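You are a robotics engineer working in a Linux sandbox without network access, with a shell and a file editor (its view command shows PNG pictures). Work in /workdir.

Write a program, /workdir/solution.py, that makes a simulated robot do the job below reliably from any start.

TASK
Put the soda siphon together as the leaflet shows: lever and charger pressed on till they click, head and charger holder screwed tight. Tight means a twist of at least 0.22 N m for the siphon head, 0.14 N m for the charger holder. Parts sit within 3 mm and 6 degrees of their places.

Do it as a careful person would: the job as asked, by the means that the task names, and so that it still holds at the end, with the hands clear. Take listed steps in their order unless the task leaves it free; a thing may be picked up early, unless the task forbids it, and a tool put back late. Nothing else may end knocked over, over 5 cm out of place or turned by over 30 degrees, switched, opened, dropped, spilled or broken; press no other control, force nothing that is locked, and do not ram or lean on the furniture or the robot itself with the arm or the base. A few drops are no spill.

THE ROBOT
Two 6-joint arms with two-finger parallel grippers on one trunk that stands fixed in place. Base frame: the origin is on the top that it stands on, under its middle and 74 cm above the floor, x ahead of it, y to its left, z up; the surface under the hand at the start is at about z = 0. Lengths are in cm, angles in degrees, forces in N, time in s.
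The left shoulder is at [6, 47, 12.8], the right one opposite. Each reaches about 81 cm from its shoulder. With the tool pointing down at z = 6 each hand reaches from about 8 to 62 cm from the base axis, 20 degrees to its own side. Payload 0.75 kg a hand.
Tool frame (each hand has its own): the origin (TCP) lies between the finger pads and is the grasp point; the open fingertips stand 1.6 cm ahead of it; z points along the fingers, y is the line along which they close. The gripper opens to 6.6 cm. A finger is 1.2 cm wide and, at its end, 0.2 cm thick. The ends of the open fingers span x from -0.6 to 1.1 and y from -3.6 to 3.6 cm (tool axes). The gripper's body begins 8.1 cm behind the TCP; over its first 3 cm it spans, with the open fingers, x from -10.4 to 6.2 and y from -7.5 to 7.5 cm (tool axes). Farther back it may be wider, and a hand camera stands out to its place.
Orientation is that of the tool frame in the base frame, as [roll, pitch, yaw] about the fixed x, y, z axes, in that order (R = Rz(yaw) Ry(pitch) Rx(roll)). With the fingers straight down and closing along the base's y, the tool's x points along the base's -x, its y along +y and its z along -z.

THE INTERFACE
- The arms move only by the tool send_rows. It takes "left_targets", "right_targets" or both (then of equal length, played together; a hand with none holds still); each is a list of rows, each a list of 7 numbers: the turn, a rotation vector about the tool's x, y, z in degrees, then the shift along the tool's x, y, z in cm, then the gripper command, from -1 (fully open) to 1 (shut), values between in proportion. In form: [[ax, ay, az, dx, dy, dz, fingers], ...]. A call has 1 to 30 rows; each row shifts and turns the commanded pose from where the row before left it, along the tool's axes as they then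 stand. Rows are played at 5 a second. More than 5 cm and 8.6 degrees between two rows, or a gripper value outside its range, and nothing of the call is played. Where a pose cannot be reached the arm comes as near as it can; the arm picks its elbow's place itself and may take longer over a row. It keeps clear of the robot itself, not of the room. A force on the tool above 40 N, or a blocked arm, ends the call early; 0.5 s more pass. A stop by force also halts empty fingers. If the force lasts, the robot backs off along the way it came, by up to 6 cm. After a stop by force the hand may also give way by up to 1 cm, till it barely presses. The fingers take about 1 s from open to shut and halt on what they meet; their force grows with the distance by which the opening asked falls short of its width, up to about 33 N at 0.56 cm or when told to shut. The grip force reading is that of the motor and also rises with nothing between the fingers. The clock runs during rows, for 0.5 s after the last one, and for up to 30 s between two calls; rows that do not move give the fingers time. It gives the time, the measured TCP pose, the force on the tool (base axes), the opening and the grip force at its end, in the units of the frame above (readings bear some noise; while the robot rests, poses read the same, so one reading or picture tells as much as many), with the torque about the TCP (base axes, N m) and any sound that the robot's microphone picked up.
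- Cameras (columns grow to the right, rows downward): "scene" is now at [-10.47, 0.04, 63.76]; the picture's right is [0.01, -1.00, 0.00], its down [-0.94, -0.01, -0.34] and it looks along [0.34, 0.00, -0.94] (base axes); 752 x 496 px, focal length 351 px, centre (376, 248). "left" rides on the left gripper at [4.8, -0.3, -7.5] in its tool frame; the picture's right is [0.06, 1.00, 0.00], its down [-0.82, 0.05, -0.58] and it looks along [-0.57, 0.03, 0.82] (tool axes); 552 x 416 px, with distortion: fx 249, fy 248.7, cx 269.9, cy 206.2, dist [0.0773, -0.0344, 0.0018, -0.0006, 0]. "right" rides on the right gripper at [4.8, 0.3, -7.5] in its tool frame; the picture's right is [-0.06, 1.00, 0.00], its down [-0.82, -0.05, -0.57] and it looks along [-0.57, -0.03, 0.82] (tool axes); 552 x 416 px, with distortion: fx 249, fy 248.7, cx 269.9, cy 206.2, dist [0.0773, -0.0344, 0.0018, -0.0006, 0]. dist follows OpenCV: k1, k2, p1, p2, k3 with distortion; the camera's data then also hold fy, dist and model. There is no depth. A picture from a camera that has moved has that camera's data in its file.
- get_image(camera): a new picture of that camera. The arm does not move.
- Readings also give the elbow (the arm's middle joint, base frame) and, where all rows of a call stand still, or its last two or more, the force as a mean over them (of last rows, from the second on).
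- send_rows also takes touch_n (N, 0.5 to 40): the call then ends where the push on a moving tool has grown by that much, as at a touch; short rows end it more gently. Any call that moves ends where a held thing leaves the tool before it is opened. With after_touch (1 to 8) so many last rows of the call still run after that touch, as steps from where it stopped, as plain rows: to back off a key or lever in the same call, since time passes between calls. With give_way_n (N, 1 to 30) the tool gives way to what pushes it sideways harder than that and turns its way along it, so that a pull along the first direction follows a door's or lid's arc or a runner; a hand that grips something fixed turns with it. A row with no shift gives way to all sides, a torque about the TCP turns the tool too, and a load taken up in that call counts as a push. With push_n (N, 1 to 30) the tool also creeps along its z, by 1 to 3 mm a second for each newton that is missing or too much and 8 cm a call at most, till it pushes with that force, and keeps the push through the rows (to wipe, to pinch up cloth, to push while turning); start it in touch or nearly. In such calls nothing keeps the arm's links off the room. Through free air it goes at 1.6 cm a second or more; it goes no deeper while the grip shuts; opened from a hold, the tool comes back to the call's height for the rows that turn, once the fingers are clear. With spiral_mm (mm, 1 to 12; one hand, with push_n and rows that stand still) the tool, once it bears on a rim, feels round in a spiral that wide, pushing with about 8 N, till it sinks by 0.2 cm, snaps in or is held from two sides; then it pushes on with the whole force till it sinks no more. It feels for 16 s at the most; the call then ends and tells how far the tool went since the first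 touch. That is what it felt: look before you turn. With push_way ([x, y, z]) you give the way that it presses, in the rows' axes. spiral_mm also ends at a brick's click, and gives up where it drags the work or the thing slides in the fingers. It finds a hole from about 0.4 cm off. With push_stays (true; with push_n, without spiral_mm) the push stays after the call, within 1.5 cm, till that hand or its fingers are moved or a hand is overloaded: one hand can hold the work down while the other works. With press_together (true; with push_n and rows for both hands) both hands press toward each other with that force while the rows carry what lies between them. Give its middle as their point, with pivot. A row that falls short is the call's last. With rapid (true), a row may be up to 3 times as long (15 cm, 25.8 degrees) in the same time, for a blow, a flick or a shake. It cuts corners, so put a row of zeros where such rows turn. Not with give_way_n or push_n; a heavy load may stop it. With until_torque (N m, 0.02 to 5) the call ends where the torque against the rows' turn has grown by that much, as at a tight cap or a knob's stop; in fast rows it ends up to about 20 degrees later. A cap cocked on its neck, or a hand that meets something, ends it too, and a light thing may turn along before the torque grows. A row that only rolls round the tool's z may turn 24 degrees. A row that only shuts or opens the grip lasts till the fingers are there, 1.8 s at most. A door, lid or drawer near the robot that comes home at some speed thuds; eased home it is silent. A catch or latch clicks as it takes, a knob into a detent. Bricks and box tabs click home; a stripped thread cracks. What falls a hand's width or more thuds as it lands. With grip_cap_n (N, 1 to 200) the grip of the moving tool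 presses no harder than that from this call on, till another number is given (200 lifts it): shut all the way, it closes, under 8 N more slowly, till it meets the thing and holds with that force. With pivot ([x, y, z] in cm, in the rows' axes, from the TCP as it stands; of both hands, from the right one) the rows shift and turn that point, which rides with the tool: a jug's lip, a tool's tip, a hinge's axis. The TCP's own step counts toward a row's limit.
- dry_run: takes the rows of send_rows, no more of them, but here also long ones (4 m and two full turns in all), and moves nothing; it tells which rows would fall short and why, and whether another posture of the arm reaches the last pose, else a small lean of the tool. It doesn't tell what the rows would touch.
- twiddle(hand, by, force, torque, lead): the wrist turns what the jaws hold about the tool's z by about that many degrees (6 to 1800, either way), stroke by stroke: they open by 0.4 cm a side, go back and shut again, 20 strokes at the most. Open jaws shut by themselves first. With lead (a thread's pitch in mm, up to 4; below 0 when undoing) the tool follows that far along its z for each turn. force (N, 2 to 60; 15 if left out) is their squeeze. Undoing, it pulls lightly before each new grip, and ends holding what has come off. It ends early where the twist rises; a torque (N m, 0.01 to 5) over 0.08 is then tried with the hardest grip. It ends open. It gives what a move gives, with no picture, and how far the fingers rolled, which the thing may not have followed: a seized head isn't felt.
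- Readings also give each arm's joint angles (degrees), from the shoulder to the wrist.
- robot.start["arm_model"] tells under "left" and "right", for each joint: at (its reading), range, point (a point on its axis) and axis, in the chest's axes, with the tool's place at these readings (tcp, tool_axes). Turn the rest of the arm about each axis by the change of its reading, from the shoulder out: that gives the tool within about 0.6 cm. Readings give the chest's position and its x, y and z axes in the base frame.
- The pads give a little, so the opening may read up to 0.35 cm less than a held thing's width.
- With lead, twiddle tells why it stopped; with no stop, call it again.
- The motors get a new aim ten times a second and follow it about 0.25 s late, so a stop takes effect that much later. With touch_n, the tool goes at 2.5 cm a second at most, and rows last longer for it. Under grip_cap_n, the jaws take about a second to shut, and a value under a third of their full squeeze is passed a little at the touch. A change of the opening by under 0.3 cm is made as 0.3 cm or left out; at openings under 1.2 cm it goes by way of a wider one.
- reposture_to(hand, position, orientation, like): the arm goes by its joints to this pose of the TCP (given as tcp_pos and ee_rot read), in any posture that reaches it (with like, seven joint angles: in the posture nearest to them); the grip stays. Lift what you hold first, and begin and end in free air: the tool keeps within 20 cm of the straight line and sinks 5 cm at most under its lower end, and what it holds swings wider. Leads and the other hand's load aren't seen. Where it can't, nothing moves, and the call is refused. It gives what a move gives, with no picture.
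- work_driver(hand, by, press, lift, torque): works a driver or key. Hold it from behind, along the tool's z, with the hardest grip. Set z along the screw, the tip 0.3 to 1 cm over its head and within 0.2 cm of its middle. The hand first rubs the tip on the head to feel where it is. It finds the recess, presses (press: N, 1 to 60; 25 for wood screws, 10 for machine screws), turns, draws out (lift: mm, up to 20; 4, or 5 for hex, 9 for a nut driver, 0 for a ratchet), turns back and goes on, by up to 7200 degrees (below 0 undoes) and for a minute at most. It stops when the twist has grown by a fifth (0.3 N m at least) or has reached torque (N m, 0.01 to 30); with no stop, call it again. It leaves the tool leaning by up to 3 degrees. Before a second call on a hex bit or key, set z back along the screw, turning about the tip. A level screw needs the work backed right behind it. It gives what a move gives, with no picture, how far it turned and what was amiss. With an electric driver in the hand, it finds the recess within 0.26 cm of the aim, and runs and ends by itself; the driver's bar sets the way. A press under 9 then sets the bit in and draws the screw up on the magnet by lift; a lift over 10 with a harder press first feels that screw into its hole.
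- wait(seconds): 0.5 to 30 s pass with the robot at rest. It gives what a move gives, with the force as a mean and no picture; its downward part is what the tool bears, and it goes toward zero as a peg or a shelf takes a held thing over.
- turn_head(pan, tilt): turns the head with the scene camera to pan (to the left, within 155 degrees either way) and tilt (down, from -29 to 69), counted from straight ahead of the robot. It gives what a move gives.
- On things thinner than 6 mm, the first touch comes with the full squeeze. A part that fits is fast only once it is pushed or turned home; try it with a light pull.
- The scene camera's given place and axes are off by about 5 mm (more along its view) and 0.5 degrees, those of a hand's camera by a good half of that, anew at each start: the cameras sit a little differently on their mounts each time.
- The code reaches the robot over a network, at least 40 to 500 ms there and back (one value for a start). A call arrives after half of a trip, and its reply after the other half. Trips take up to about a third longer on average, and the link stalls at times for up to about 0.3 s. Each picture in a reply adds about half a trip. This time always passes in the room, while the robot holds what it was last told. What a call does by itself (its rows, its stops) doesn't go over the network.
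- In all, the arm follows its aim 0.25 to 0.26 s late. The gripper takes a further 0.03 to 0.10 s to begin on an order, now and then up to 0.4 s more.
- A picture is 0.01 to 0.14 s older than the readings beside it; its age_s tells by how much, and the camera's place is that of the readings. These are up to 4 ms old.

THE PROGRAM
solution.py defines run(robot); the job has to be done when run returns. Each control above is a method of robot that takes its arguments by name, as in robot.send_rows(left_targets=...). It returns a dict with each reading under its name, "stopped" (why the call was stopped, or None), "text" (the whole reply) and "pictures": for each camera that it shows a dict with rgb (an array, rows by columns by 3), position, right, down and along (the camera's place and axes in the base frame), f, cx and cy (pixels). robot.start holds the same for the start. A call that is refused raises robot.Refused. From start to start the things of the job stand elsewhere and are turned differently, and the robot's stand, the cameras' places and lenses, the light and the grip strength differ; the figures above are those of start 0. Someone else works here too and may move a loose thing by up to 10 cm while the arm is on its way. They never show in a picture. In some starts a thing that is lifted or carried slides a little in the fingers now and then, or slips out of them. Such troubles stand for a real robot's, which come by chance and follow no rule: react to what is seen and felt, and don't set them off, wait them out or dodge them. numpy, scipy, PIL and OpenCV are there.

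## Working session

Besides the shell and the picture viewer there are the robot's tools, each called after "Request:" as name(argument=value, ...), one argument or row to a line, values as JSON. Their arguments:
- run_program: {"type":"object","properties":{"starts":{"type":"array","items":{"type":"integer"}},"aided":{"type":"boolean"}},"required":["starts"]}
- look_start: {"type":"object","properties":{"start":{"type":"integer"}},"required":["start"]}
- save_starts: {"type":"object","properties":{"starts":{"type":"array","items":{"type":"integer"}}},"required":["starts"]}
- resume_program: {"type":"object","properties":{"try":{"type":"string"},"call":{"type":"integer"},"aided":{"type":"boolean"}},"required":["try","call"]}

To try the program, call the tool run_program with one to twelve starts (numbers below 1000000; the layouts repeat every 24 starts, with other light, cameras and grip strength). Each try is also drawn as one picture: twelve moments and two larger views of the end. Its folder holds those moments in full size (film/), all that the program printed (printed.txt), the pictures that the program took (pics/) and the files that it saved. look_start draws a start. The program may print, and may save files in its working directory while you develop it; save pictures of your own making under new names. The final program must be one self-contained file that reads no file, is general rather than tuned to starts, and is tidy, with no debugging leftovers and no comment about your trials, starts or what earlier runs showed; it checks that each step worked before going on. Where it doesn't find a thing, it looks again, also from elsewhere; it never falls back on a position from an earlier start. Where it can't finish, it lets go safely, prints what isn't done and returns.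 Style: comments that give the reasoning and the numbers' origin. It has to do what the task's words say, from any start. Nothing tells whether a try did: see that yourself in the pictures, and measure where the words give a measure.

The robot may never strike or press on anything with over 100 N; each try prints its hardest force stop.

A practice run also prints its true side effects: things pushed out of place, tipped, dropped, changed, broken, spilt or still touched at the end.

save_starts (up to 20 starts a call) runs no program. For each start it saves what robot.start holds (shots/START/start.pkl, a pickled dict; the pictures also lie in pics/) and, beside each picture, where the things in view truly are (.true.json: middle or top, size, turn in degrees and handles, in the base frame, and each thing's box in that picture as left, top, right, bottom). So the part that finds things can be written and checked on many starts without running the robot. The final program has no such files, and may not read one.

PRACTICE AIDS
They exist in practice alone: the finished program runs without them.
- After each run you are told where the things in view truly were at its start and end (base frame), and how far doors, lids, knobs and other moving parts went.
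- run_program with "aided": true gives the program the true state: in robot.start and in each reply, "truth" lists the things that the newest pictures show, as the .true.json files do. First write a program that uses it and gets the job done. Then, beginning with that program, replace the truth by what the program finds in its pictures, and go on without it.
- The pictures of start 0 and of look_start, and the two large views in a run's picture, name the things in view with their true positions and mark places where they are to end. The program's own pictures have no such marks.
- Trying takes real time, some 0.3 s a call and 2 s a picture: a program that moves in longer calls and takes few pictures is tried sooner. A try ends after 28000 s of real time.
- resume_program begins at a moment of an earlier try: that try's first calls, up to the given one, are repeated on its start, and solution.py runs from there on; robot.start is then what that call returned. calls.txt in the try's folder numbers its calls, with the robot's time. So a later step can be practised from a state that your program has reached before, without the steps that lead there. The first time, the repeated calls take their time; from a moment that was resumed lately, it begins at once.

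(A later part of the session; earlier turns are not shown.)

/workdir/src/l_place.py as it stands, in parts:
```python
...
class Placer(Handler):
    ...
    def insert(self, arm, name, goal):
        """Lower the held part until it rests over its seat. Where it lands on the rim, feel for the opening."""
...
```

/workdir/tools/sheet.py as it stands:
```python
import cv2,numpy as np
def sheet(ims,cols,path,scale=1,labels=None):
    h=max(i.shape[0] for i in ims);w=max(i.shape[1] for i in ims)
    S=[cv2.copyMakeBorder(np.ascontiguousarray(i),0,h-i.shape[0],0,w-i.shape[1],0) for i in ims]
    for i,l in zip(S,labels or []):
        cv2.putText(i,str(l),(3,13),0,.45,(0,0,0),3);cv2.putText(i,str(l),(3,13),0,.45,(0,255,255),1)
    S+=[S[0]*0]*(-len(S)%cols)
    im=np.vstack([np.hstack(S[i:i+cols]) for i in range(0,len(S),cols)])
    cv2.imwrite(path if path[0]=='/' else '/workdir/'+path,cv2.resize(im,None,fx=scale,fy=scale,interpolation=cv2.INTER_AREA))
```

View /workdir/view/p.png

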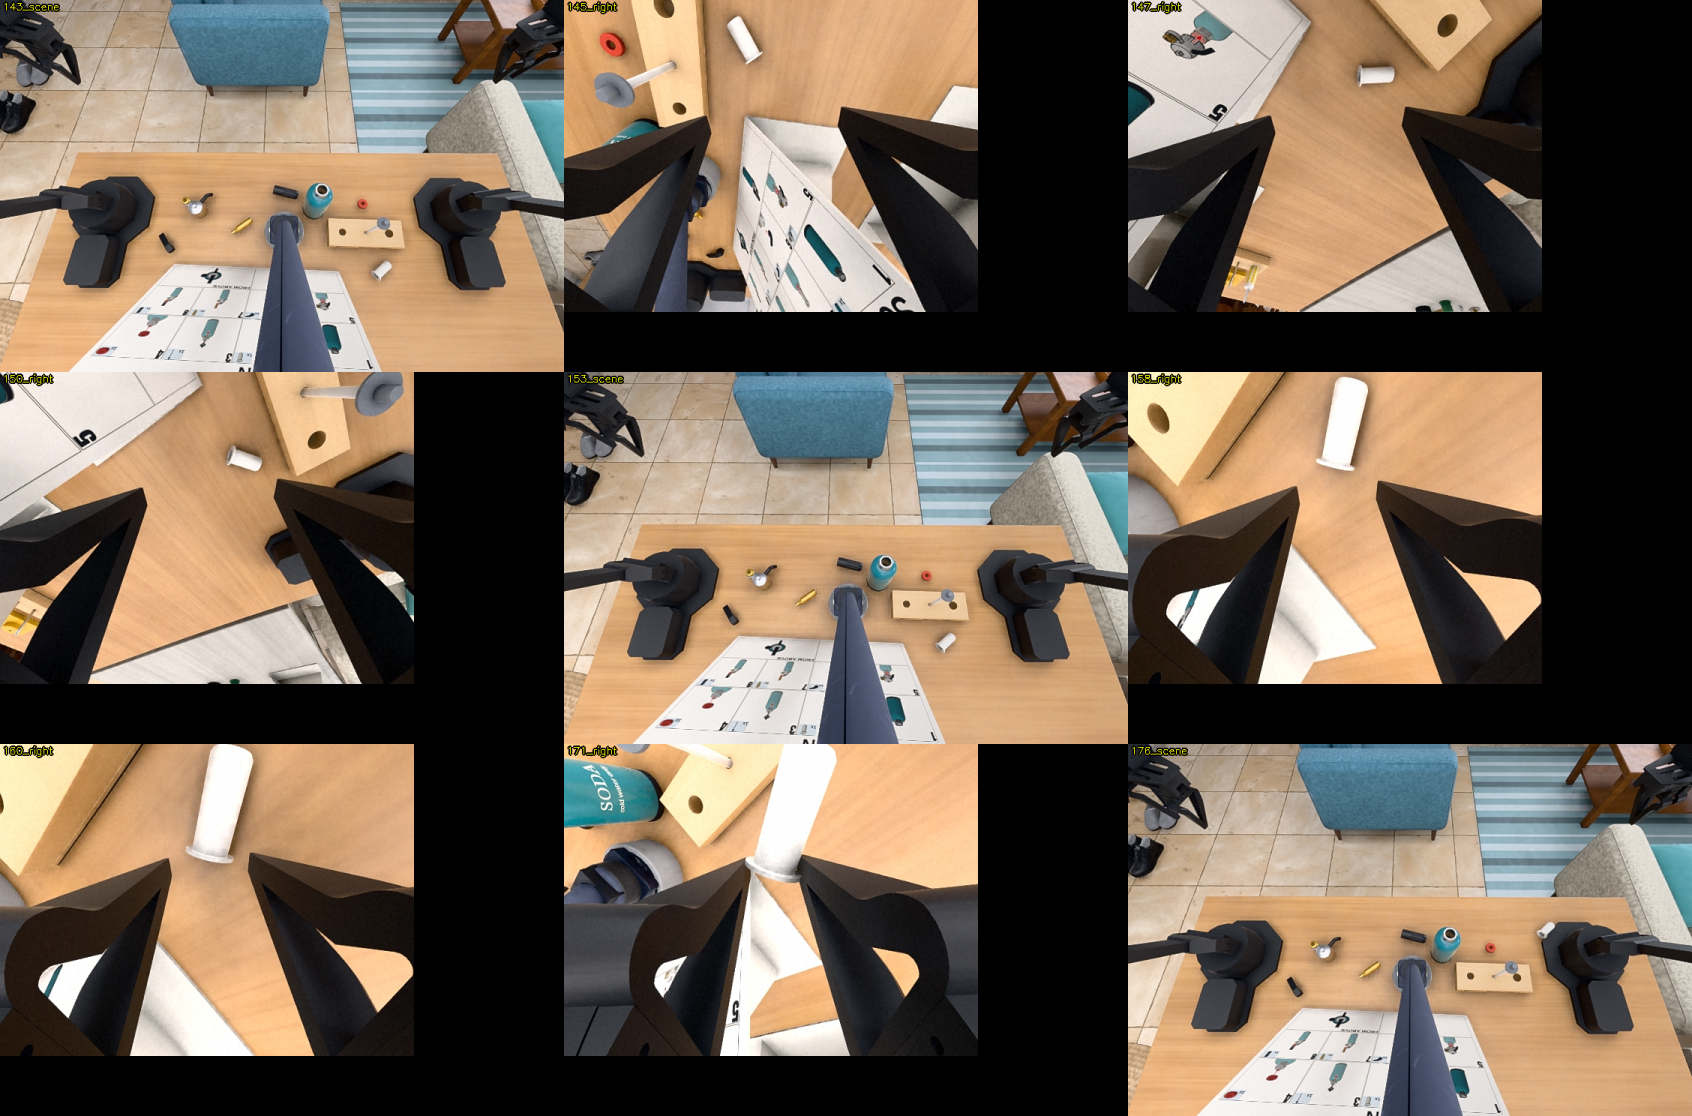

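```bash
cd /workdir && python3 - <<'E'
import sys,cv2
sys.path.insert(0,'tools')
from sheet import sheet
n="139_right 171_right 178_right 180_right 183_right".split()
ims=[cv2.imread(f'runs/073_start249/pics/{k}.png') for k in n]
s=cv2.imread('runs/073_start249/pics/186_scene.png')
ims.append(cv2.resize(s[190:294,510:648],None,fx=4,fy=4,interpolation=cv2.INTER_CUBIC))
sheet(ims,3,'/workdir/view/p.png',1,n+['186'])
E
cat src/i_grasp.py
```

```text
# ---------------------------------------------------------------- steps and grasps

# The leaflet's steps in their order: the part that each one goes on, and its seat in that part's frame. Then, as
# heights above the seat: where the two first meet, where the part is let go, and the most at which it counts as put on.
# Last, by how much it may be off the middle and still go in.
Step = namedtuple("Step", "base seat entry rest most play")
STEPS = {
    "neck tube": Step("bottle", (0, 0, 10.8), 4.6, 0.95, 1.1, 0.15),
    "dip tube": Step("neck tube", (0, 0, -8.95), 13.75, 0.15, 0.55, 0.25),
    "gasket": Step("dip tube", (0, 0, 13.95), 1.35, 0.2, 0.75, 0.08),
    "head": Step("gasket", (0, 0, -1.6), 2.4, 0.72, 1.05, 0.12),
    "lever": Step("head", (0, 0, 4.63), 0.87, 0.15, 0.5, 0.08),
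    "charger": Step("head", (SOCKET, 0, 3.6), 1.25, 0.6, 0.95, 0.1),
    "holder": Step("charger", (0, 0, 0.25), 6.25, 0.7, 1.4, 0.12),
}
ORDER = ["table", "block", "bottle", *STEPS]

# Where the pads take each part and along which line they close (in its frame; None: any line across its axis), how
# far the tips reach past that point, the lowest they may go, the width there, and the squeeze (N). The tubes and the
# gasket are light and may give, so they are held gently. All are held as deep as they allow, since they may slide.
Grip = namedtuple("Grip", "point across depth floor width force")
GRIPS = {
    "bottle": Grip((0, 0, 10.2), None, 1.2, 0, 6.1, 200),
    "neck tube": Grip((0, 0, 4.7), None, 0.8, 0, 2.8, 25),
    "dip tube": Grip((0, 0, 14.7), None, 0.8, 13.95, 0.96, 20),
    "gasket": Grip((0, 0, 0.45), None, 0.5, 0, 2.68, 8),
    "head": Grip((0, 0, 1.5), None, 0.9, 0, 4.1, 200),
    "lever": Grip((0, 0, 0.8), X, 0.8, 0, 1.57, 200),
    "charger": Grip((0, 0, 3.5), None, 0.8, 0, 1.76, 200),
    "holder": Grip((0, 0, 4.6), None, 0.9, 0, 2.68, 200),
}
# To bring a part out of a tight spot, it may also be taken by its stem, its handle or an end.
SPARE = {
    "neck tube": [Grip((0, 0, 2.3), None, 0.7, 0, 2, 15)],
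    "head": [Grip((0, 0, 5.1), across, 0.4, 4.6, 0.8, 200) for across in (X, Y)],
    "lever": [Grip((0, y, 1.79 - 0.29 * y), X, 0.5, 0, 1.38, 200) for y in (2.3, 3.8)],
    "charger": [GRIPS["charger"]._replace(point=(0, 0, z)) for z in (2.6, 5.4)],
    "holder": [GRIPS["holder"]._replace(point=(0, 0, z)) for z in (1.5, 5.8)],
}
SLACK = 1.2   # the fingers come to a part this much wider than it is; it is found to within 0.2


def halts(name):
    """How far back along the fingers the hand waits on its way to a part: twice for a good view, then to go on with
    care. The bottle is known by its mouth, which stands well above the grip."""
    return np.array([5.5, 2.2, 0.9]) + 3.5 * (name == "bottle")


def holds(arm, width):
    """Whether the fingers are shut on something of this width; the pads give a little."""
    return abs(arm.width - width + 0.12) < 0.4


def spins(T, step=15):
    return T[..., None, :, :] @ pose(R=spin(Z, np.arange(0.0, 360, step)))


def seat_of(name, things):
    return things[STEPS[name].base] @ pose(STEPS[name].seat)


def on_seat(name, things):
    """Where the part may go, and from how high it comes down. Only the lever has a right way round."""
    return spins(seat_of(name, things), 360 if name == "lever" else 15), STEPS[name].entry + 2.5


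def fouled(name, grip, loads):
    """Whether, with the part at these poses in the tool's frame, some of it stands out to where the fingers pass."""
    x, y, z = np.moveaxis(apply(loads, SHAPES[name].mid[::3]), -1, 0)
    (half, thick), beyond = finger_section(z), abs(y) - grip.width / 2
    return ((z < TIP) & (abs(x - PAD_X) < half + 0.1) & (beyond > 0.15) & (beyond < SLACK / 2 + thick)).any(-1)


def grasps(name, T, grip, askew=(0,), phase=0):
    """Tool poses that take the part at T, at all tilts, and a cost for each. The fingers close level and square to the
    part, or off both by the angles in askew. Each phase gives angles between those of the others."""
    across = np.cross(Z, T[:3, 2]) if grip.across is None else T[:3, :3] @ grip.across
    ways = np.arange(0.382 * phase % 1 * 15, 360, 15) if norm(across) < 0.2 else heading(across) + np.array([90, -90])
    tilts = np.arange(0.618 * phase % 1 * 7.5 - 60, 61, 7.5)
    azimuth, tilt, skew, slant = np.reshape(np.meshgrid(ways, tilts, askew, askew), (4, -1))
    point, floor = apply(T, np.array(grip.point)), T[2, 3] + grip.floor if T[2, 2] > 0.7 else 0
    dip = 0.5 * abs(np.sin(np.radians(tilt))) + (grip.width + SLACK) / 2 * abs(np.sin(np.radians(slant)))
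    depth = np.minimum(grip.depth, (point[2] - floor - 0.13 - dip) / np.cos(np.radians(tilt)))   # for the lowest corner
    tools = pose(point, spin(Z, azimuth + skew) @ spin(X, slant) @ aimed(0, tilt))
    tools = tools @ pose((depth - TIP)[:, None] * Z - PAD_X * X)
    variants = len(askew) ** 2   # the pads square a part that they take askew, so the square grasp speaks for those
    keep = (depth > 0.08) & ~np.repeat(fouled(name, grip, inv(tools[::variants]) @ T), variants)
    return tools[keep], ((tilt / 30) ** 2 + (abs(skew) + abs(slant)) / 15)[keep]


def leaning(loads):
    """The tool's lean against the axis of a part that it holds like this (positive: camera underneath)."""
    return np.degrees(np.arctan2(-loads[..., 0, 2], -loads[..., 2, 2]))


def end_unseen(loads):
    """Whether the end of a dip tube held like this is behind its flange or out of the picture."""
    return abs(leaning(loads) - 3) > 9


def liking(name, loads):
    """For putting a part on: a cost for the tool's lean. Charger and holder lie, so they are taken crosswise, with the
    camera above once they are upright."""
    lean = leaning(loads)
    cost = (wrap(lean + 70 * (name in ("charger", "holder"))) / (15 if name in ("lever", "neck tube") else 25)) ** 2
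    if name in ("neck tube", "dip tube", "charger", "holder"):
        cost += 6 * (abs(lean + 33) < 18)   # the camera would look along the part, and not see its end
    return cost + 6 * (name == "dip tube") * end_unseen(loads)


def squared(name, grip, load):
    """The part's pose in the tool's frame once the pads have centred and squared it. A round part's turn about its own
    axis is all one, so its y is taken along the fingers' closing."""
    if name in ROUND:
        load = load @ turn((heading(load[1, :3]) - 90) * Z)
    across = load[:3, :3] @ (unit(load[1, :3] * (1, 1, 0)) if grip.across is None else grip.across)
    point = apply(load, np.array(grip.point))
    return pose(point * (1, 0, 1), rot(np.degrees(np.cross(across, Y)) * np.sign(across[1]))) @ pose(-point) @ load


def postures(arm, ways, things, least=0.25, **options):
    """For each way (a few tool poses on a straight line): the joint angles at its start and a cost, which is
    infinite unless all of it is in reach and free. Cheap means: much room, and the joints far from their ends."""
    starts, costs = np.zeros((len(ways), 6)), np.full(len(ways), np.inf)
    for bend in (1, -1):
        q = arm.joints(ways, bend)
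        k = np.nonzero(in_range(q).all(1) & (np.ptp(q, axis=1).max(1) < 60))[0]
        if len(k):
            q = q[k]
            batches = np.array_split(q.reshape(-1, 6), len(k) // 50 + 1)
            room = np.concatenate([arm.clearance(batch, things, **options) for batch in batches]).reshape(len(k), -1).min(1)
            strain = (2 * ramp(q[..., 2], 58, 28) + 2 * ramp(abs(q[..., 4]), 45, 18) + ramp(q[..., 4], 105, 120)
                      + abs(q[..., 3]) / 150 + ramp(abs(q[..., 5]), 120, 170))
            snagged = 4 * ramp(norm(q[:, -1:] - arm.snags, axis=2), 30, 5).sum(1)
            cost = 1 / np.clip(room, 0.05, 3) + strain.max(1) + 0.5 * (bend < 0) + snagged
            better = (room > least) & (cost < costs[k])
            starts[k[better]], costs[k[better]] = q[better, 0], cost[better]
    return starts, costs


def from_behind(tools, back):
    return tools[:, None] @ pose(np.outer((-back, -back / 2, 0), Z))


def from_above(tools, high, low=0.0):
    return pose(np.outer((high, (high + low) / 2, low), Z)) @ tools[:, None]


def without(things, *names):
    return {name: T for name, T in things.items() if name not in names}


def best_apart(points, merit, count, apart):
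    """The best of the points, no two of them closer than apart."""
    chosen = []
    for point in points[np.argsort(-merit)]:
        if len(chosen) < count and all(norm(point - other) > apart for other in chosen):
            chosen.append(point)
    return chosen
```

View /workdir/view/p.png

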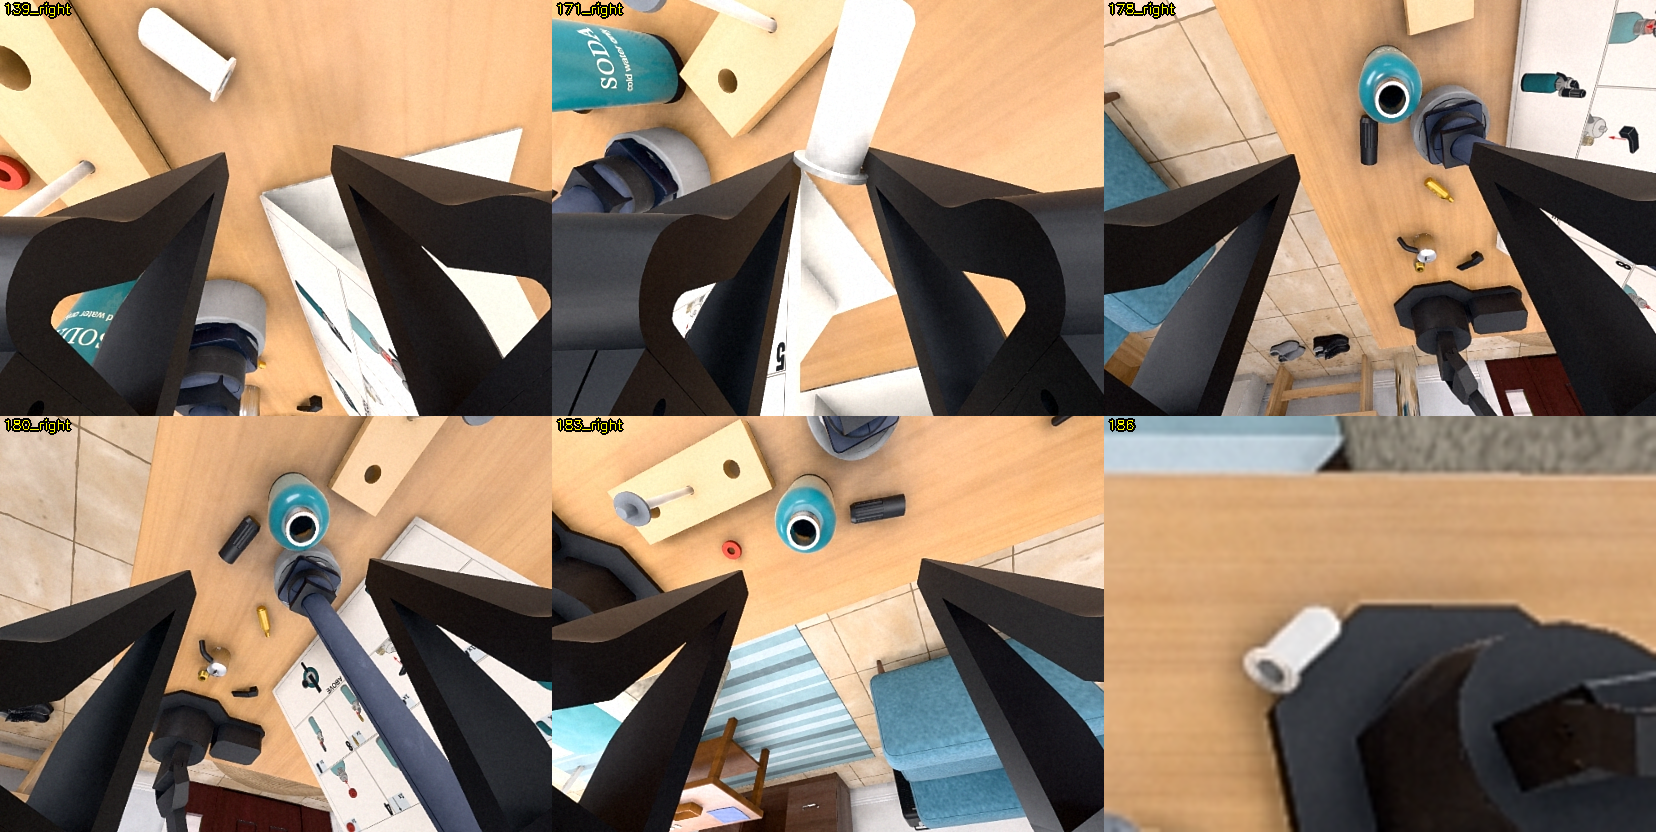

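```bash
cd /workdir && cat tools/off.py tools/res.sh tools/build.sh; cat src/d_body.py; cat src/e_arm.py
```

```text
import sys;sys.path.insert(0,'/workdir/tools')
from lib import *
_n,_s=note,show
exec(open('/workdir/exp/dev.py').read());note,show=_n,_s
class Dummy: pass
def state(path): return load(Dummy(),'/workdir/runs/'+path)
class Replay:
    """gives back the recorded replies in order"""
    class Refused(Exception): pass
    def __init__(s,d,first=0):
        s.C=pickle.load(open(f'/workdir/runs/{d}/calls.pkl','rb'));s.k=first;s.start=s.C[first][2]
    def __getattr__(s,n):
        def g(**k):
            s.k+=1;assert s.C[s.k][0]==n,(s.k,n,s.C[s.k][0]);return s.C[s.k][2]
        return g
def at(job,d,k):
    """put the job's arms where they were at recorded call k, and take that picture if it is one"""
    R=Replay(d,k-1);job.robot=R
    for a in job.arms: a.robot=R;a.read([c[2] for c in R.C[:k+1] if 'left_tcp_pos' in c[2]][-1])
    if R.C[k][0]=='get_image':
        c=R.C[k][1]['camera'];return job.look(None if c=='scene' else job.arms[c=='right'])
#!/bin/bash
# res.sh main.py run tag
cd /workdir; echo -e "\nSTATE = \"/workdir/runs/$2/state_$3.pkl\"" > /tmp/st.py; tools/build.sh exp/dev.py exp/$1 /tmp/st.py; grep "SAVE $3" runs/$2/log.txt
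#!/bin/bash
# usage: build.sh [extra files]
cd /workdir; cat src/*.py "$@" > solution.py; python3 -m py_compile solution.py && wc -l solution.py


# ---------------------------------------------------------------- room
# The arms are sets of balls (x, y, z, radius); everything else is boxes and cylinders.

def balls(a, b, count):
    return np.linspace(a, b, count)


def solid(low, high, round_=False, frame=np.eye(4)):
    low, high = np.array(low, float), np.array(high, float)
    return frame @ pose((low + high) / 2), (high - low) / 2, round_


def post(radius, z0, z1, x=0.0, y=0.0, frame=np.eye(4)):
    return solid((x - radius, y - radius, z0), (x + radius, y + radius, z1), True, frame)


# The robot's fixed parts, from pictures: the camera mast, and each arm's plate, column and rear box.
STAND = [post(5, -1, 4.6), post(3.9, 4, 11), post(1.9, 0, 60, frame=pose(10 * Z, rot(-17.3 * Y)))]
for y in (47, -47):
    STAND += [post(10.4, -1, 1.1, 6, y), post(7, 0, 9, 6, y), post(5.5, 8, 15.5, 6, y),
              solid((-14, y - 5.5, -1), (0, y + 5.5, 6.5))]

# The controller stalls an arm that, by its readings, would enter this larger shell by 0 to 1 cm (mapped with dry runs).
SHELL = STAND[:3]
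for y in (47, -47):
    SHELL += [post(11.3, -1, 9, 6, y), post(5.5, 8, 17.3, 6, y), solid((-15.4, y - 6.3, -1), (0, y + 6.3, 9.6))]

SOLIDS = {
    "bottle": [post(3.15, 0, 13.2), post(1.45, 13, 15.4)],
    "neck tube": [post(1.4, 0, 4.8)],
    "dip tube": [post(0.5, 0, 15.3), post(1.4, 13.7, 14)],
    "gasket": [post(1.35, 0, 0.8)],
    "head": [post(2.05, 0, 4.6), post(0.55, 4, 5.5), post(1.15, 2.6, 4.7, SOCKET), solid((-0.55, -6, 1), (0.55, -2, 4))],
    "lever": [solid((-0.8, -0.8, 0), (0.8, 5.3, 1.7))],
    "charger": [post(0.9, 0, 6.5)],
    "holder": [post(1.35, 0, 7)],
    "block": [solid((-9.5, -3.5, 0), (9.5, 3.5, 3))],
    # The board with all that stands under it, and whatever it may hide from the camera behind it.
    "leaflet": [solid((-21.3, 0, -20), (21.3, 30.7, 0.4), frame=turn(60 * X)), solid((-34, 18, 0), (34, 50, 27))],
    # What screwing needs round the bottle's axis: room for the fingers and the spout, and for the hand's body.
    "work": [post(6.4, 14, 21), post(14, 24, 60)],
}

OPEN = 6.6              # the widest opening
PAD_X, TIP = 0.3, 1.6   # the fingers' centre line, and their tips, in the tool's frame
TIPS = pose((PAD_X, 0, TIP))
HAND = np.r_[balls((-0.4, -6.3, -9.2, 2.1), (-0.4, 6.3, -9.2, 2.1), 7),      # rail
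             balls((1.1, -6.3, -9.2, 2.1), (1.1, 6.3, -9.2, 2.1), 7),
             balls((3.4, 0, -8.8, 1.0), (5.1, 0, -8.4, 1.7), 2),             # hand camera
             balls((-1.6, 0, -12, 3.6), (-9.4, 0, -12, 3.7), 4),             # motor and bracket
             balls((0, 0, -15.5, 4.2), (0, 0, -20, 4.2), 3)]                 # wrist
FOREARM = balls((0, 0, 0, 3.8), (0, 0, 25, 3.8), 8)
UPPER_ARM = balls((0, 0, 7, 3.6), (0, 0, 30, 3.6), 7)


def finger_section(z):
    """Half the width, and the thickness, of the wedge-shaped finger at this z of the tool's frame."""
    back = np.minimum(TIP - z, 7.6)
    return 0.52 + 0.27 * back, 0.2 + 0.36 * back


def finger_balls(opening):
    z = np.array([1.5, 1.1, 0.5, -0.3, -1.3, -2.6, -4.1, -5.8, -7.2])
    half, thick = finger_section(z)
    return np.concatenate([np.c_[PAD_X + edge * (half - thick / 2), side * (min(opening, OPEN) + thick) / 2, z, 0.56 * thick]
                           for side in (1, -1) for edge in (1, -1)])


def finger_shape(opening, side, spare):
    """One finger as the hand camera sees it, made larger by spare on all sides."""
    rings = []
    for z in (-8, -8, -5, TIP + spare, TIP + spare):
        half, thick = finger_section(z - (z < 0))
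        rings.append(np.c_[oblong(2 * (half + spare), thick + 2 * spare) + (PAD_X, side * (opening + thick) / 2),
                           [z] * 4])
    rings[0], rings[-1] = rings[0] * 0 + rings[0].mean(0), rings[-1] * 0 + rings[-1].mean(0)
    return np.array(rings), "black"


def placed(name, T):
    return [(T @ frame, half, round_) for frame, half, round_ in SOLIDS[name]]


def distance(solids, points):
    """Signed distance from each point to the nearest solid."""
    flat = points.reshape(-1, 3).astype(np.float32)
    best = np.full(len(flat), 99.0, np.float32)
    for frame, half, round_ in solids:
        frame, half = frame.astype(np.float32), half.astype(np.float32)
        x, y, z = abs(frame[:3, :3].T @ (flat - frame[:3, 3]).T)
        x, y = (np.hypot(x, y) - half[0], np.float32(-99)) if round_ else (x - half[0], y - half[1])
        z = z - half[2]
        outside = np.sqrt(np.maximum(x, 0) ** 2 + np.maximum(y, 0) ** 2 + np.maximum(z, 0) ** 2)
        best = np.minimum(best, outside + np.minimum(np.maximum(np.maximum(x, y), z), 0))
    return best.reshape(points.shape[:-1])


def blocked(solids, spheres, eye, points):
    """Which points are hidden from eye by these solids and balls."""
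    rays = points - eye
    hidden = np.zeros(len(rays), bool)
    for frame, half, round_ in solids:
        half = half * ((0.85, 0.85, 1) if round_ else 1)
        start, way = (eye - frame[:3, 3]) @ frame[:3, :3], rays @ frame[:3, :3] + 1e-9
        a, b = (-half - start) / way, (half - start) / way
        enter, leave = np.minimum(a, b).max(1), np.maximum(a, b).min(1)
        hidden |= (enter < leave) & (leave > 0) & (enter < 1)
    centres, length = spheres[:, :3] - eye, norm(rays, axis=1)[:, None]
    along = (rays / length) @ centres.T
    inside = (centres ** 2).sum(1) - along ** 2 < spheres[:, 3] ** 2
    return hidden | (inside & (along > 0) & (along < length - spheres[:, 3])).any(1)


def spread(points, count):
    """So many of the points, as far from each other as can be."""
    chosen, far = [], norm(points - points.mean(0), axis=1)
    for _ in range(count):
        chosen.append(points[far.argmax()])
        far = np.minimum(far if len(chosen) > 1 else np.inf, norm(points - chosen[-1], axis=1))
    return np.array(chosen)


HULL = {name: spread(shape.mid, 70 if name == "bottle" else 24) for name, shape in SHAPES.items()}


# ---------------------------------------------------------------- arms

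PACE = np.array([0.2, 0.2, 0.15, 0.13, 0.13, 0.13])   # about how many rows a degree of each joint takes
COMPLIANCE = np.array([0.44, 0.43, 0.26, 0.6, 0.6, 4.0])   # degrees that a command leads for 1 N m read, as measured
LOADED = 0.62   # beyond its friction, a joint needs only this share of that lead

# What makes an arm's true pose differ from its reading, and the spread of each: zero of the six joints, shift and turn
# of the camera about the fingertips, give of the joints under the arm's weight, shift and tilt of the shoulder.
ZERO, MOUNT, GIVE, FOOT = (slice(k, k + 6) for k in range(0, 24, 6))
SPREAD = np.r_[1, 0.5, 0.5, 3, 2, 3, [0.03] * 3, [0.3] * 3, 0.01, 0.05, 0.1, 0.4, 0.4, 0.01, [0.2] * 3, 0.4, 0.4, 0.01]


class Setback(Exception):
    """A step did not go as planned, and may be tried again."""


def eased(count):
    t = np.arange(1, count + 1) / count
    return t - 0.6 * np.sin(2 * np.pi * t) / (2 * np.pi)


def between(a, b, t):
    """Joint angles on the way from a to b. Where the wrist stretches, its two rolls share an axis and the arm
    could not tell them apart, so they stand still there."""
    fine = np.linspace(0, 1, 60)
    free = np.cumsum(abs(a[4] + fine * (b[4] - a[4])) > 12) + 1e-6 * fine
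    roll = np.interp(t, fine, (free - free[0]) / (free[-1] - free[0]))
    return a + np.stack([t, t, t, roll, t, roll], -1) * (b - a)


def in_range(q):
    """Clear of the joints' limits, of the stretched elbow and of the stretched wrist."""
    inside = (q > LOW + (5, 5, 26, 8, 4, 6)) & (q < HIGH - (5, 4, 8, 8, 6, 6))
    return inside.all(-1) & (abs(q[..., 4]) > 18)


def shortened(way, more, reach):
    """The shortest free way through the corners of this one, the middles of its legs, and more postures. A corner costs
    two rows, and legs are checked only as needed."""
    middles = np.array([between(a, b, 0.5) for a, b in zip(way, way[1:])])
    nodes, last = list(np.r_[way, middles[in_range(middles)], more]), len(way) - 1
    cost, good = norm((np.array(nodes)[:, None] - nodes) * PACE, axis=2) + 2, {(k, k + 1) for k in range(last)}
    while True:
        before, way = dijkstra(cost.T, indices=last, return_predecessors=True)[1], [0]
        while way[-1] != last:
            way.append(before[way[-1]])
        for i, j in zip(way, way[1:]):
            if (i, j) not in good and reach(nodes[i], nodes[j]) is not nodes[j]:
                cost[i, j] = 0
                break
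            good.add((i, j))
        else:
            return np.array(nodes)[way]


class Arm:
    """Joint angles are always as read; poses are always true, as far as the calibration knows."""

    def __init__(self, robot, hand, sounds):
        self.robot, self.hand, self.sounds, self.other = robot, hand, sounds, None
        self.errors = np.zeros(24)
        self.opening = OPEN
        self.load = self.grasp = None   # the held part's name and its pose in the tool's frame, and by which grip it is held
        self.read(robot.start)
        # The camera's pose in the tool's frame: first as it is given, later as the fingertips in its pictures show it.
        self.mount = inv(forward(self.q, hand)) @ given_pose(robot.start["pictures"][hand])
        self.glimpses = []             # the views of that part since it last moved in the fingers, and its pose then
        self.snags = np.zeros((0, 6))  # postures that the arm was held up on its way to
        self.unbent = None             # the tool's last pose in a creep at which it bore next to no load
        self.resume()
        self.random = np.random.default_rng(0)

    # ---- where it is

    def read(self, reply):
        axes = Rotation.from_euler("xyz", reply[self.hand + "_ee_rot"], degrees=True).as_matrix()
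        self.q = refine(np.delete(reply[self.hand + "_joint angles"], 2),
                        pose(reply[self.hand + "_tcp_pos"], axes), self.hand)
        self.reply, self.width = reply, reply[self.hand + "_gripper_width"]

    def stretched(self):
        """Whether the wrist is straight. The controller may get stuck there, and then no row leads out again."""
        return abs(self.q[4]) < 3

    def foot(self):
        place = pose(shoulder(self.hand))
        return nudge(place, self.errors[FOOT]) @ inv(place)

    def links(self, q):
        q = q + self.errors[ZERO]
        return self.foot() @ chain(q + self.errors[GIVE] * gravity(q, self.hand), self.hand)

    def camera(self, q):
        return self.links(q)[..., 6, :, :] @ nudge(TIPS, self.errors[MOUNT]) @ inv(TIPS) @ self.mount

    @property
    def tool(self):
        return self.links(self.q)[6]

    def joints(self, T, bend=None):
        q = backward(inv(self.foot()) @ T, self.hand, np.sign(self.q[4]) if bend is None else bend)
        return q - self.errors[GIVE] * gravity(q, self.hand) - self.errors[ZERO]

    def spheres(self, q=None):
        """The arm without its fingers, as balls in the base frame."""
        links = self.links(self.q if q is None else q)
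        return np.concatenate([np.c_[apply(links[k], b[:, :3]), b[:, 3]]
                               for k, b in ((6, HAND), (2, FOREARM), (1, UPPER_ARM))])

    def finger_spheres(self):
        local = finger_balls(self.width)
        return np.c_[apply(self.tool, local[:, :3]), local[:, 3]][local[:, 3] > 0.3]

    def clearance(self, q, things, opening=None, load=(), near=(), floor=0.0):
        """Room around the arm at joint angles q (n, 6). The load, which is the held part unless given, is meant to
        come close to the things named in near; it and the fingers may do so with the table if that is named."""
        links = self.links(q)
        fingers = finger_balls(max(self.width, self.opening) if opening is None else opening)
        rigid = np.r_[fingers, HAND]
        bodies = (6, rigid), (2, FOREARM), (1, UPPER_ARM)
        centres, as_read = (np.concatenate([apply(T[:, k], b[:, :3]) for k, b in bodies], 1)
                            for T in (links, chain(q, self.hand)))
        radii = np.r_[rigid[:, 3], FOREARM[:, 3], UPPER_ARM[:, 3]]
        a, b, c = len(fingers), len(rigid), len(rigid) + len(FOREARM)
        low = 2.0 * ("table" in near)
        others = np.r_[self.other.spheres(), self.other.finger_spheres()]
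        if self.other.load:
            held = apply(self.other.tool @ self.other.load[1], HULL[self.other.load[0]])
            others = np.r_[others, np.c_[held, np.ones(len(held))]]

        def apart(p, r, p2, r2):
            square = (p ** 2).sum(-1)[..., None] + (p2 ** 2).sum(-1)[..., None, :] - 2 * p @ np.swapaxes(p2, -1, -2)
            return (np.sqrt(np.maximum(square, 0)) - r2).min(-1) - r

        room = [distance([s for thing in things.items() for s in placed(*thing)], centres) - radii,
                centres[:, :c, 2] - floor + low * (np.arange(c) < a) - radii[:c],
                np.minimum(distance(STAND[:3], centres[:, :c]), distance(SHELL, as_read[:, :c]) + 0.6) - radii[:c],
                apart(centres, radii, others[:, :3], others[:, 3]),
                apart(centres[:, :b], radii[:b], centres[:, c:], radii[c:]) + 0.5,
                apart(centres[:, a:b - 3], radii[a:b - 3], centres[:, b:c], radii[b:c]) + 2.5]
        load = self.load if load == () else load
        if load:
            points = apply(links[:, 6] @ load[1], HULL[load[0]])
            solids = STAND + [s for thing in things.items() if thing[0] not in near for s in placed(*thing)]
            room += [distance(solids, points) - 0.1, points[..., 2] - floor + low,
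                     apart(points, 0, others[:, :3], others[:, 3]), apart(points, 0, centres[:, c:], radii[c:])]
            if load[0] == "bottle":   # it is carried upright: a lean of 25 degrees counts as touching
                room.append(50 * ((links[:, 6] @ load[1])[:, 2, 2:3] - 0.906))
        return np.concatenate(room, 1).min(1)

    # ---- how it moves

    def lag(self, q, slack=0):
        """How far each joint's command must lie beyond q: by its sag under the arm's weight, and by the share slack
        (-1 to 1) of its friction's dead band. Both were measured by moving the joints to and fro."""
        load = gravity(q, self.hand)
        sag = (0, -0.2, 0.1, 0, -0.05, 0) - load * (0, 0.177, 0.11, 0.8, 0.43, 0)
        return sag + slack * ((0.12, 0.47, 0.4, 0.08, 0.19, 0.17) + abs(load) * (0, 0.098, 0, 0, 0, 0))

    def effort(self):
        """The torque that each joint's motor works against, friction and all. The force is given for the wrist."""
        axes, links = lever_arms(self.q, self.hand)
        force = self.reply.get(self.hand + "_mean force", self.reply[self.hand + "_force"])
        return np.cross(axes, links[4, :3, 3] - links[:6, :3, 3]) @ force / 100 + axes @ self.reply[self.hand + "_torque"]

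    def strain(self):
        """That effort as a lead of the command, and the most that friction alone accounts for."""
        return (0, 0.3, 0, 0, 0, 0) - COMPLIANCE * self.effort(), self.lag(self.q, 1) - self.lag(self.q)

    def felt_aim(self):
        """The arm does not tell its command, but the motors' effort shows how far off that lies."""
        lead, band = self.strain()
        return self.q + self.lag(self.q) + LOADED * lead + (1 - LOADED) * np.clip(lead, -1.3 * band, 1.3 * band)

    def resume(self):
        """Take the command from the present reading alone; readings counts those that it is known from."""
        self.aim, self.readings = self.felt_aim(), 1

    def bearing(self, way):
        """With how many N the tool pushes along way at least: what shoulder or elbow do beyond their friction."""
        levers, (lead, band) = way @ np.degrees(jacobian(self.q, self.hand)[:3]) / 100, self.strain()
        return ((lead * np.sign(levers) - band) / COMPLIANCE / np.maximum(abs(levers), 0.2))[1:3].max()

    def rows(self, aims, longest=(8.5, 4.9)):
        out = []
        for a, b in zip([self.aim] + list(aims), aims):
            for count in range(1, 30):
                T = forward(np.linspace(a, b, count + 1), self.hand)
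                steps = inv(T[:-1]) @ T[1:]
                rows = np.c_[rotvec(steps[:, :3, :3]), steps[:, :3, 3], [max(1 - 2 * self.opening / OPEN, -1)] * count]
                if norm(rows[:, :3], axis=1).max() < longest[0] and norm(rows[:, 3:6], axis=1).max() < longest[1]:
                    break
            out += rows.tolist()
        return out

    def play(self, aims, hold=2, free=False, **options):
        """Send the arm through these commands, and give it hold rows to come to rest. In free air (free), the
        running mean that tells where its command lies gets one more value. That mean begins anew after a stop, a row that
        falls short, or a command more than 1.3 cm off the felt one (otherwise they agree within 1 cm)."""
        rows = self.rows(list(aims) + [aims[-1]] * hold)
        self.aim = aims[-1]
        for k in range(0, len(rows), 30):
            reply = self.robot.send_rows(**{self.hand + "_targets": rows[k:k + 30]}, **options)
            self.read(reply)
            self.other.read(reply)
            self.sounds += re.findall("snap|pop", reply.get("heard") or "")
            if reply["stopped"]:
                self.resume()
                if "torque" not in reply["stopped"]:
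                    raise Setback(f"the {self.hand} arm was stopped: {reply['stopped']}")
                return
            if "out of reach" in reply["text"]:   # each row counts from the one before, so the rest would lead astray
                note("SHORT", self.q, aims[-1])
                self.resume()
                if abs(self.aim - aims[-1]).max() > 5 and not self.stretched():
                    raise Setback(f"the {self.hand} arm has fallen short")
                return
        if hold and norm(gap(*forward(np.array([self.aim, self.felt_aim()]), self.hand))[:3]) > 1.3:
            note("STALL", self.q)
            self.resume()
        elif free:
            self.readings = min(self.readings + 1, 5)
            self.aim = self.aim + (self.felt_aim() - self.aim) / self.readings

    def follow(self, path, **options):
        """Move through these joint angles, a row each, with the commands led by the joints' lag."""
        aims, last, sag = [], self.q, self.lag(self.q)
        slack = np.clip((self.aim - last - sag) / (self.lag(last, 1) - sag), -1, 1)
        for q in path:
            slack, last = np.clip(slack + (q - last) / 0.15, -1, 1), q
            aims.append(q + self.lag(q, slack))
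        self.play(aims, **options)

    def pushing(self, force):
        """The command at which the tool pushes with this force (N, base axes) where it now is."""
        lead = LOADED * COMPLIANCE * (force @ np.degrees(jacobian(self.q, self.hand)[:3])) / 100
        return self.q + lead + self.lag(self.q, np.clip(lead / 0.2, -1, 1))

    def push(self, force, rows=1, **options):
        self.play(np.linspace(self.aim, self.pushing(force), rows + 1)[1:], **options)

    def slide(self, *poses, pace=1.2, **options):
        """On straight lines through these poses, by about pace (cm) a row."""
        path = [self.q]
        for a, b in zip((self.tool,) + poses, poses):
            step = gap(a, b)
            t = eased(int(max(norm(step[:3]) / pace, norm(step[3:]) / 5)) + 1)[:, None]
            path += list(self.joints(pose(a[:3, 3] + t * step[:3], rot(t * step[3:]) @ a[:3, :3])))
        if not ((path > LOW) & (path < HIGH)).all() or abs(np.diff(path, axis=0)).max() > 25:
            raise Setback(f"the {self.hand} arm cannot reach along that line")
        self.follow(path[1:], **options)

    def creep(self, T, way, point=(0, 0, 0), step=0.25, force=4.0):
        """Go on along way, in which the arm has just moved, until this point of the tool is where it is at pose T, or
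        something holds it back with this force; tell how far is left. The command's turn is coarse (some 0.4 degrees), so
        only its place is changed, by small steps, each of which also takes back what the last one strayed."""
        point, behind, self.unbent = np.array(point, float), 0.0, self.tool
        miss = apply(T, point) - apply(self.tool, point)
        while miss @ way > 0.07 and behind < np.interp(self.bearing(way) - force,
                                                       (-0.01, 0, 3, 8, 9), (2, 0.3, 0.05, 0.05, 0)):
            ahead = min(miss @ way, step)
            shift = ahead * way + np.clip(0.8 * (miss - (miss @ way) * way), -0.2, 0.2)
            # The base joint moves the tool sideways alone, so its dead band has to be crossed on purpose.
            swing = jacobian(self.q, self.hand)[:3, 0]
            turn_ = shift @ swing / (swing @ swing)
            if abs(turn_) > 0.04:
                shift += swing * np.clip(0.1 * np.sign(turn_) - (self.aim - self.q)[0], *sorted((0, 0.2 * np.sign(turn_))))
            self.play([backward(pose(shift) @ forward(self.aim, self.hand), self.hand, np.sign(self.aim[4]))])
            before, miss = miss, apply(T, point) - apply(self.tool, point)
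            behind = max(0.0, behind + max(ahead, 0.15) - (before - miss) @ way - 0.08)
            if self.bearing(way) < 4:
                self.unbent = self.tool
            note("   creep", miss, behind, gap(self.tool, T)[3:], self.bearing(way))
        if behind >= 2:
            self.resume()   # held up with nothing felt: the controller has not taken those steps
        return miss @ way

    def reaches(self, T, within, **options):
        """Creep along the fingers to the pose T, and tell whether it came this close; if not, T is shunned from now on."""
        arrived = self.creep(T, self.tool[:3, 2], **options) < within
        if self.bearing(self.tool[:3, 2]) > 4:   # fingers that bear on the table would jam as they shut
            self.push(0 * Z)
        self.snags = self.snags if arrived else np.r_[self.snags, [self.joints(T)]]
        return arrived

    def approach(self, T, way, last=0.5, **options):
        """Along way to the pose T: quickly, then the last stretch (cm) with care."""
        self.slide(pose(-last * way) @ T, pace=0.8)
        return self.creep(T, way, **options)

    def route(self, goal, things, margin=2.0, **options):
        """Corners of a free way to the goal. From each end a tree of free legs grows toward postures above or behind that
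        end, then toward ever wilder random ones, until the two meet."""
        ends = np.array([self.q, goal])
        least = self.clearance(ends, things, **options)

        def reach(a, b):
            """b, if the way there is free; else a posture a little short of what is in the way."""
            q = between(a, b, np.linspace(0, 1, int(2.5 * norm((b - a) * PACE)) + 3))
            # Near its two ends the way may be as tight as the ends themselves.
            allowed = (least - 0.15 + 0.5 * np.maximum(norm((q[:, None] - ends) * PACE, axis=2) - 0.5, 0)).min(1)
            free = self.clearance(q, things, **options) > np.minimum(allowed, margin)
            return b if free.all() else q[int(0.75 * free.argmin())]

        def grow(tree, target):
            way = tree[norm(([way[-1] for way in tree] - target) * PACE, axis=1).argmin()]
            q = reach(way[-1], target)
            if q is target or in_range(q) and abs(q - way[-1]).max() > 2:
                tree.append(way + [q])
            return tree[-1][-1] is q

        if reach(self.q, goal) is goal:
            return ends
        up, back = np.array([(4, 0), (0, 5), (5, 5), (10, 0), (12, 5), (18, 0), (20, 8)]).T[:, :, None]
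        near = np.stack([self.joints(pose(up * Z) @ self.links(q)[6] @ pose(-back * Z), np.sign(q[4])) for q in ends], 1)
        near, trees = near.reshape(-1, 6), ([[self.q]], [[goal]])
        for k in range(3000):
            own, other = trees[k % 2], trees[1 - k % 2]
            wide = np.array([25, 25, 30, 30, 35, 50]) * min(0.5 + k / 100, 1.6) * self.random.random()
            target = (near[k] if k < len(near)
                      else own[self.random.integers(len(own))][-1] + wide * self.random.normal(size=6))
            if in_range(target) and grow(own, target) and grow(other, own[-1][-1]) and other[-1][-1] is own[-1][-1]:
                return shortened(np.array(trees[0][-1] + trees[1][-1][-2::-1]), near[in_range(near)], reach)
        raise Setback(f"the {self.hand} arm finds no free way")

    def travel(self, goal, things, **options):
        corners, path = self.route(goal, things, **options), []
        for a, b in zip(corners, corners[1:]):
            T = forward(between(a, b, np.linspace(0, 1, 21)), self.hand)
            steps = inv(T[:-1]) @ T[1:]
            count = 20 * max(norm(steps[:, :3, 3], axis=1).max() / 2.8, norm(rotvec(steps[:, :3, :3]), axis=1).max() / 5.3)
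            path += [*between(a, b, eased(int(count) + 2)), b]
        self.follow(path, free=True)
        if self.stretched():   # bend it by its joint alone, and go on from there
            q = np.r_[self.q[:4], 6 * np.sign(goal[4]), self.q[5]]
            T = forward(q, self.hand)
            self.read(self.robot.reposture_to(hand=self.hand, position=T[:3, 3].tolist(), like=np.insert(q, 2, 0).tolist(),
                                              orientation=Rotation.from_matrix(T[:3, :3]).as_euler("xyz", True).tolist()))
            self.resume()
            if self.stretched():
                raise Setback(f"the {self.hand} wrist does not bend")
            self.travel(goal, things, **options)

    def grip(self, opening, **options):
        self.opening = opening
        self.play([self.aim], hold=3, **options)
```

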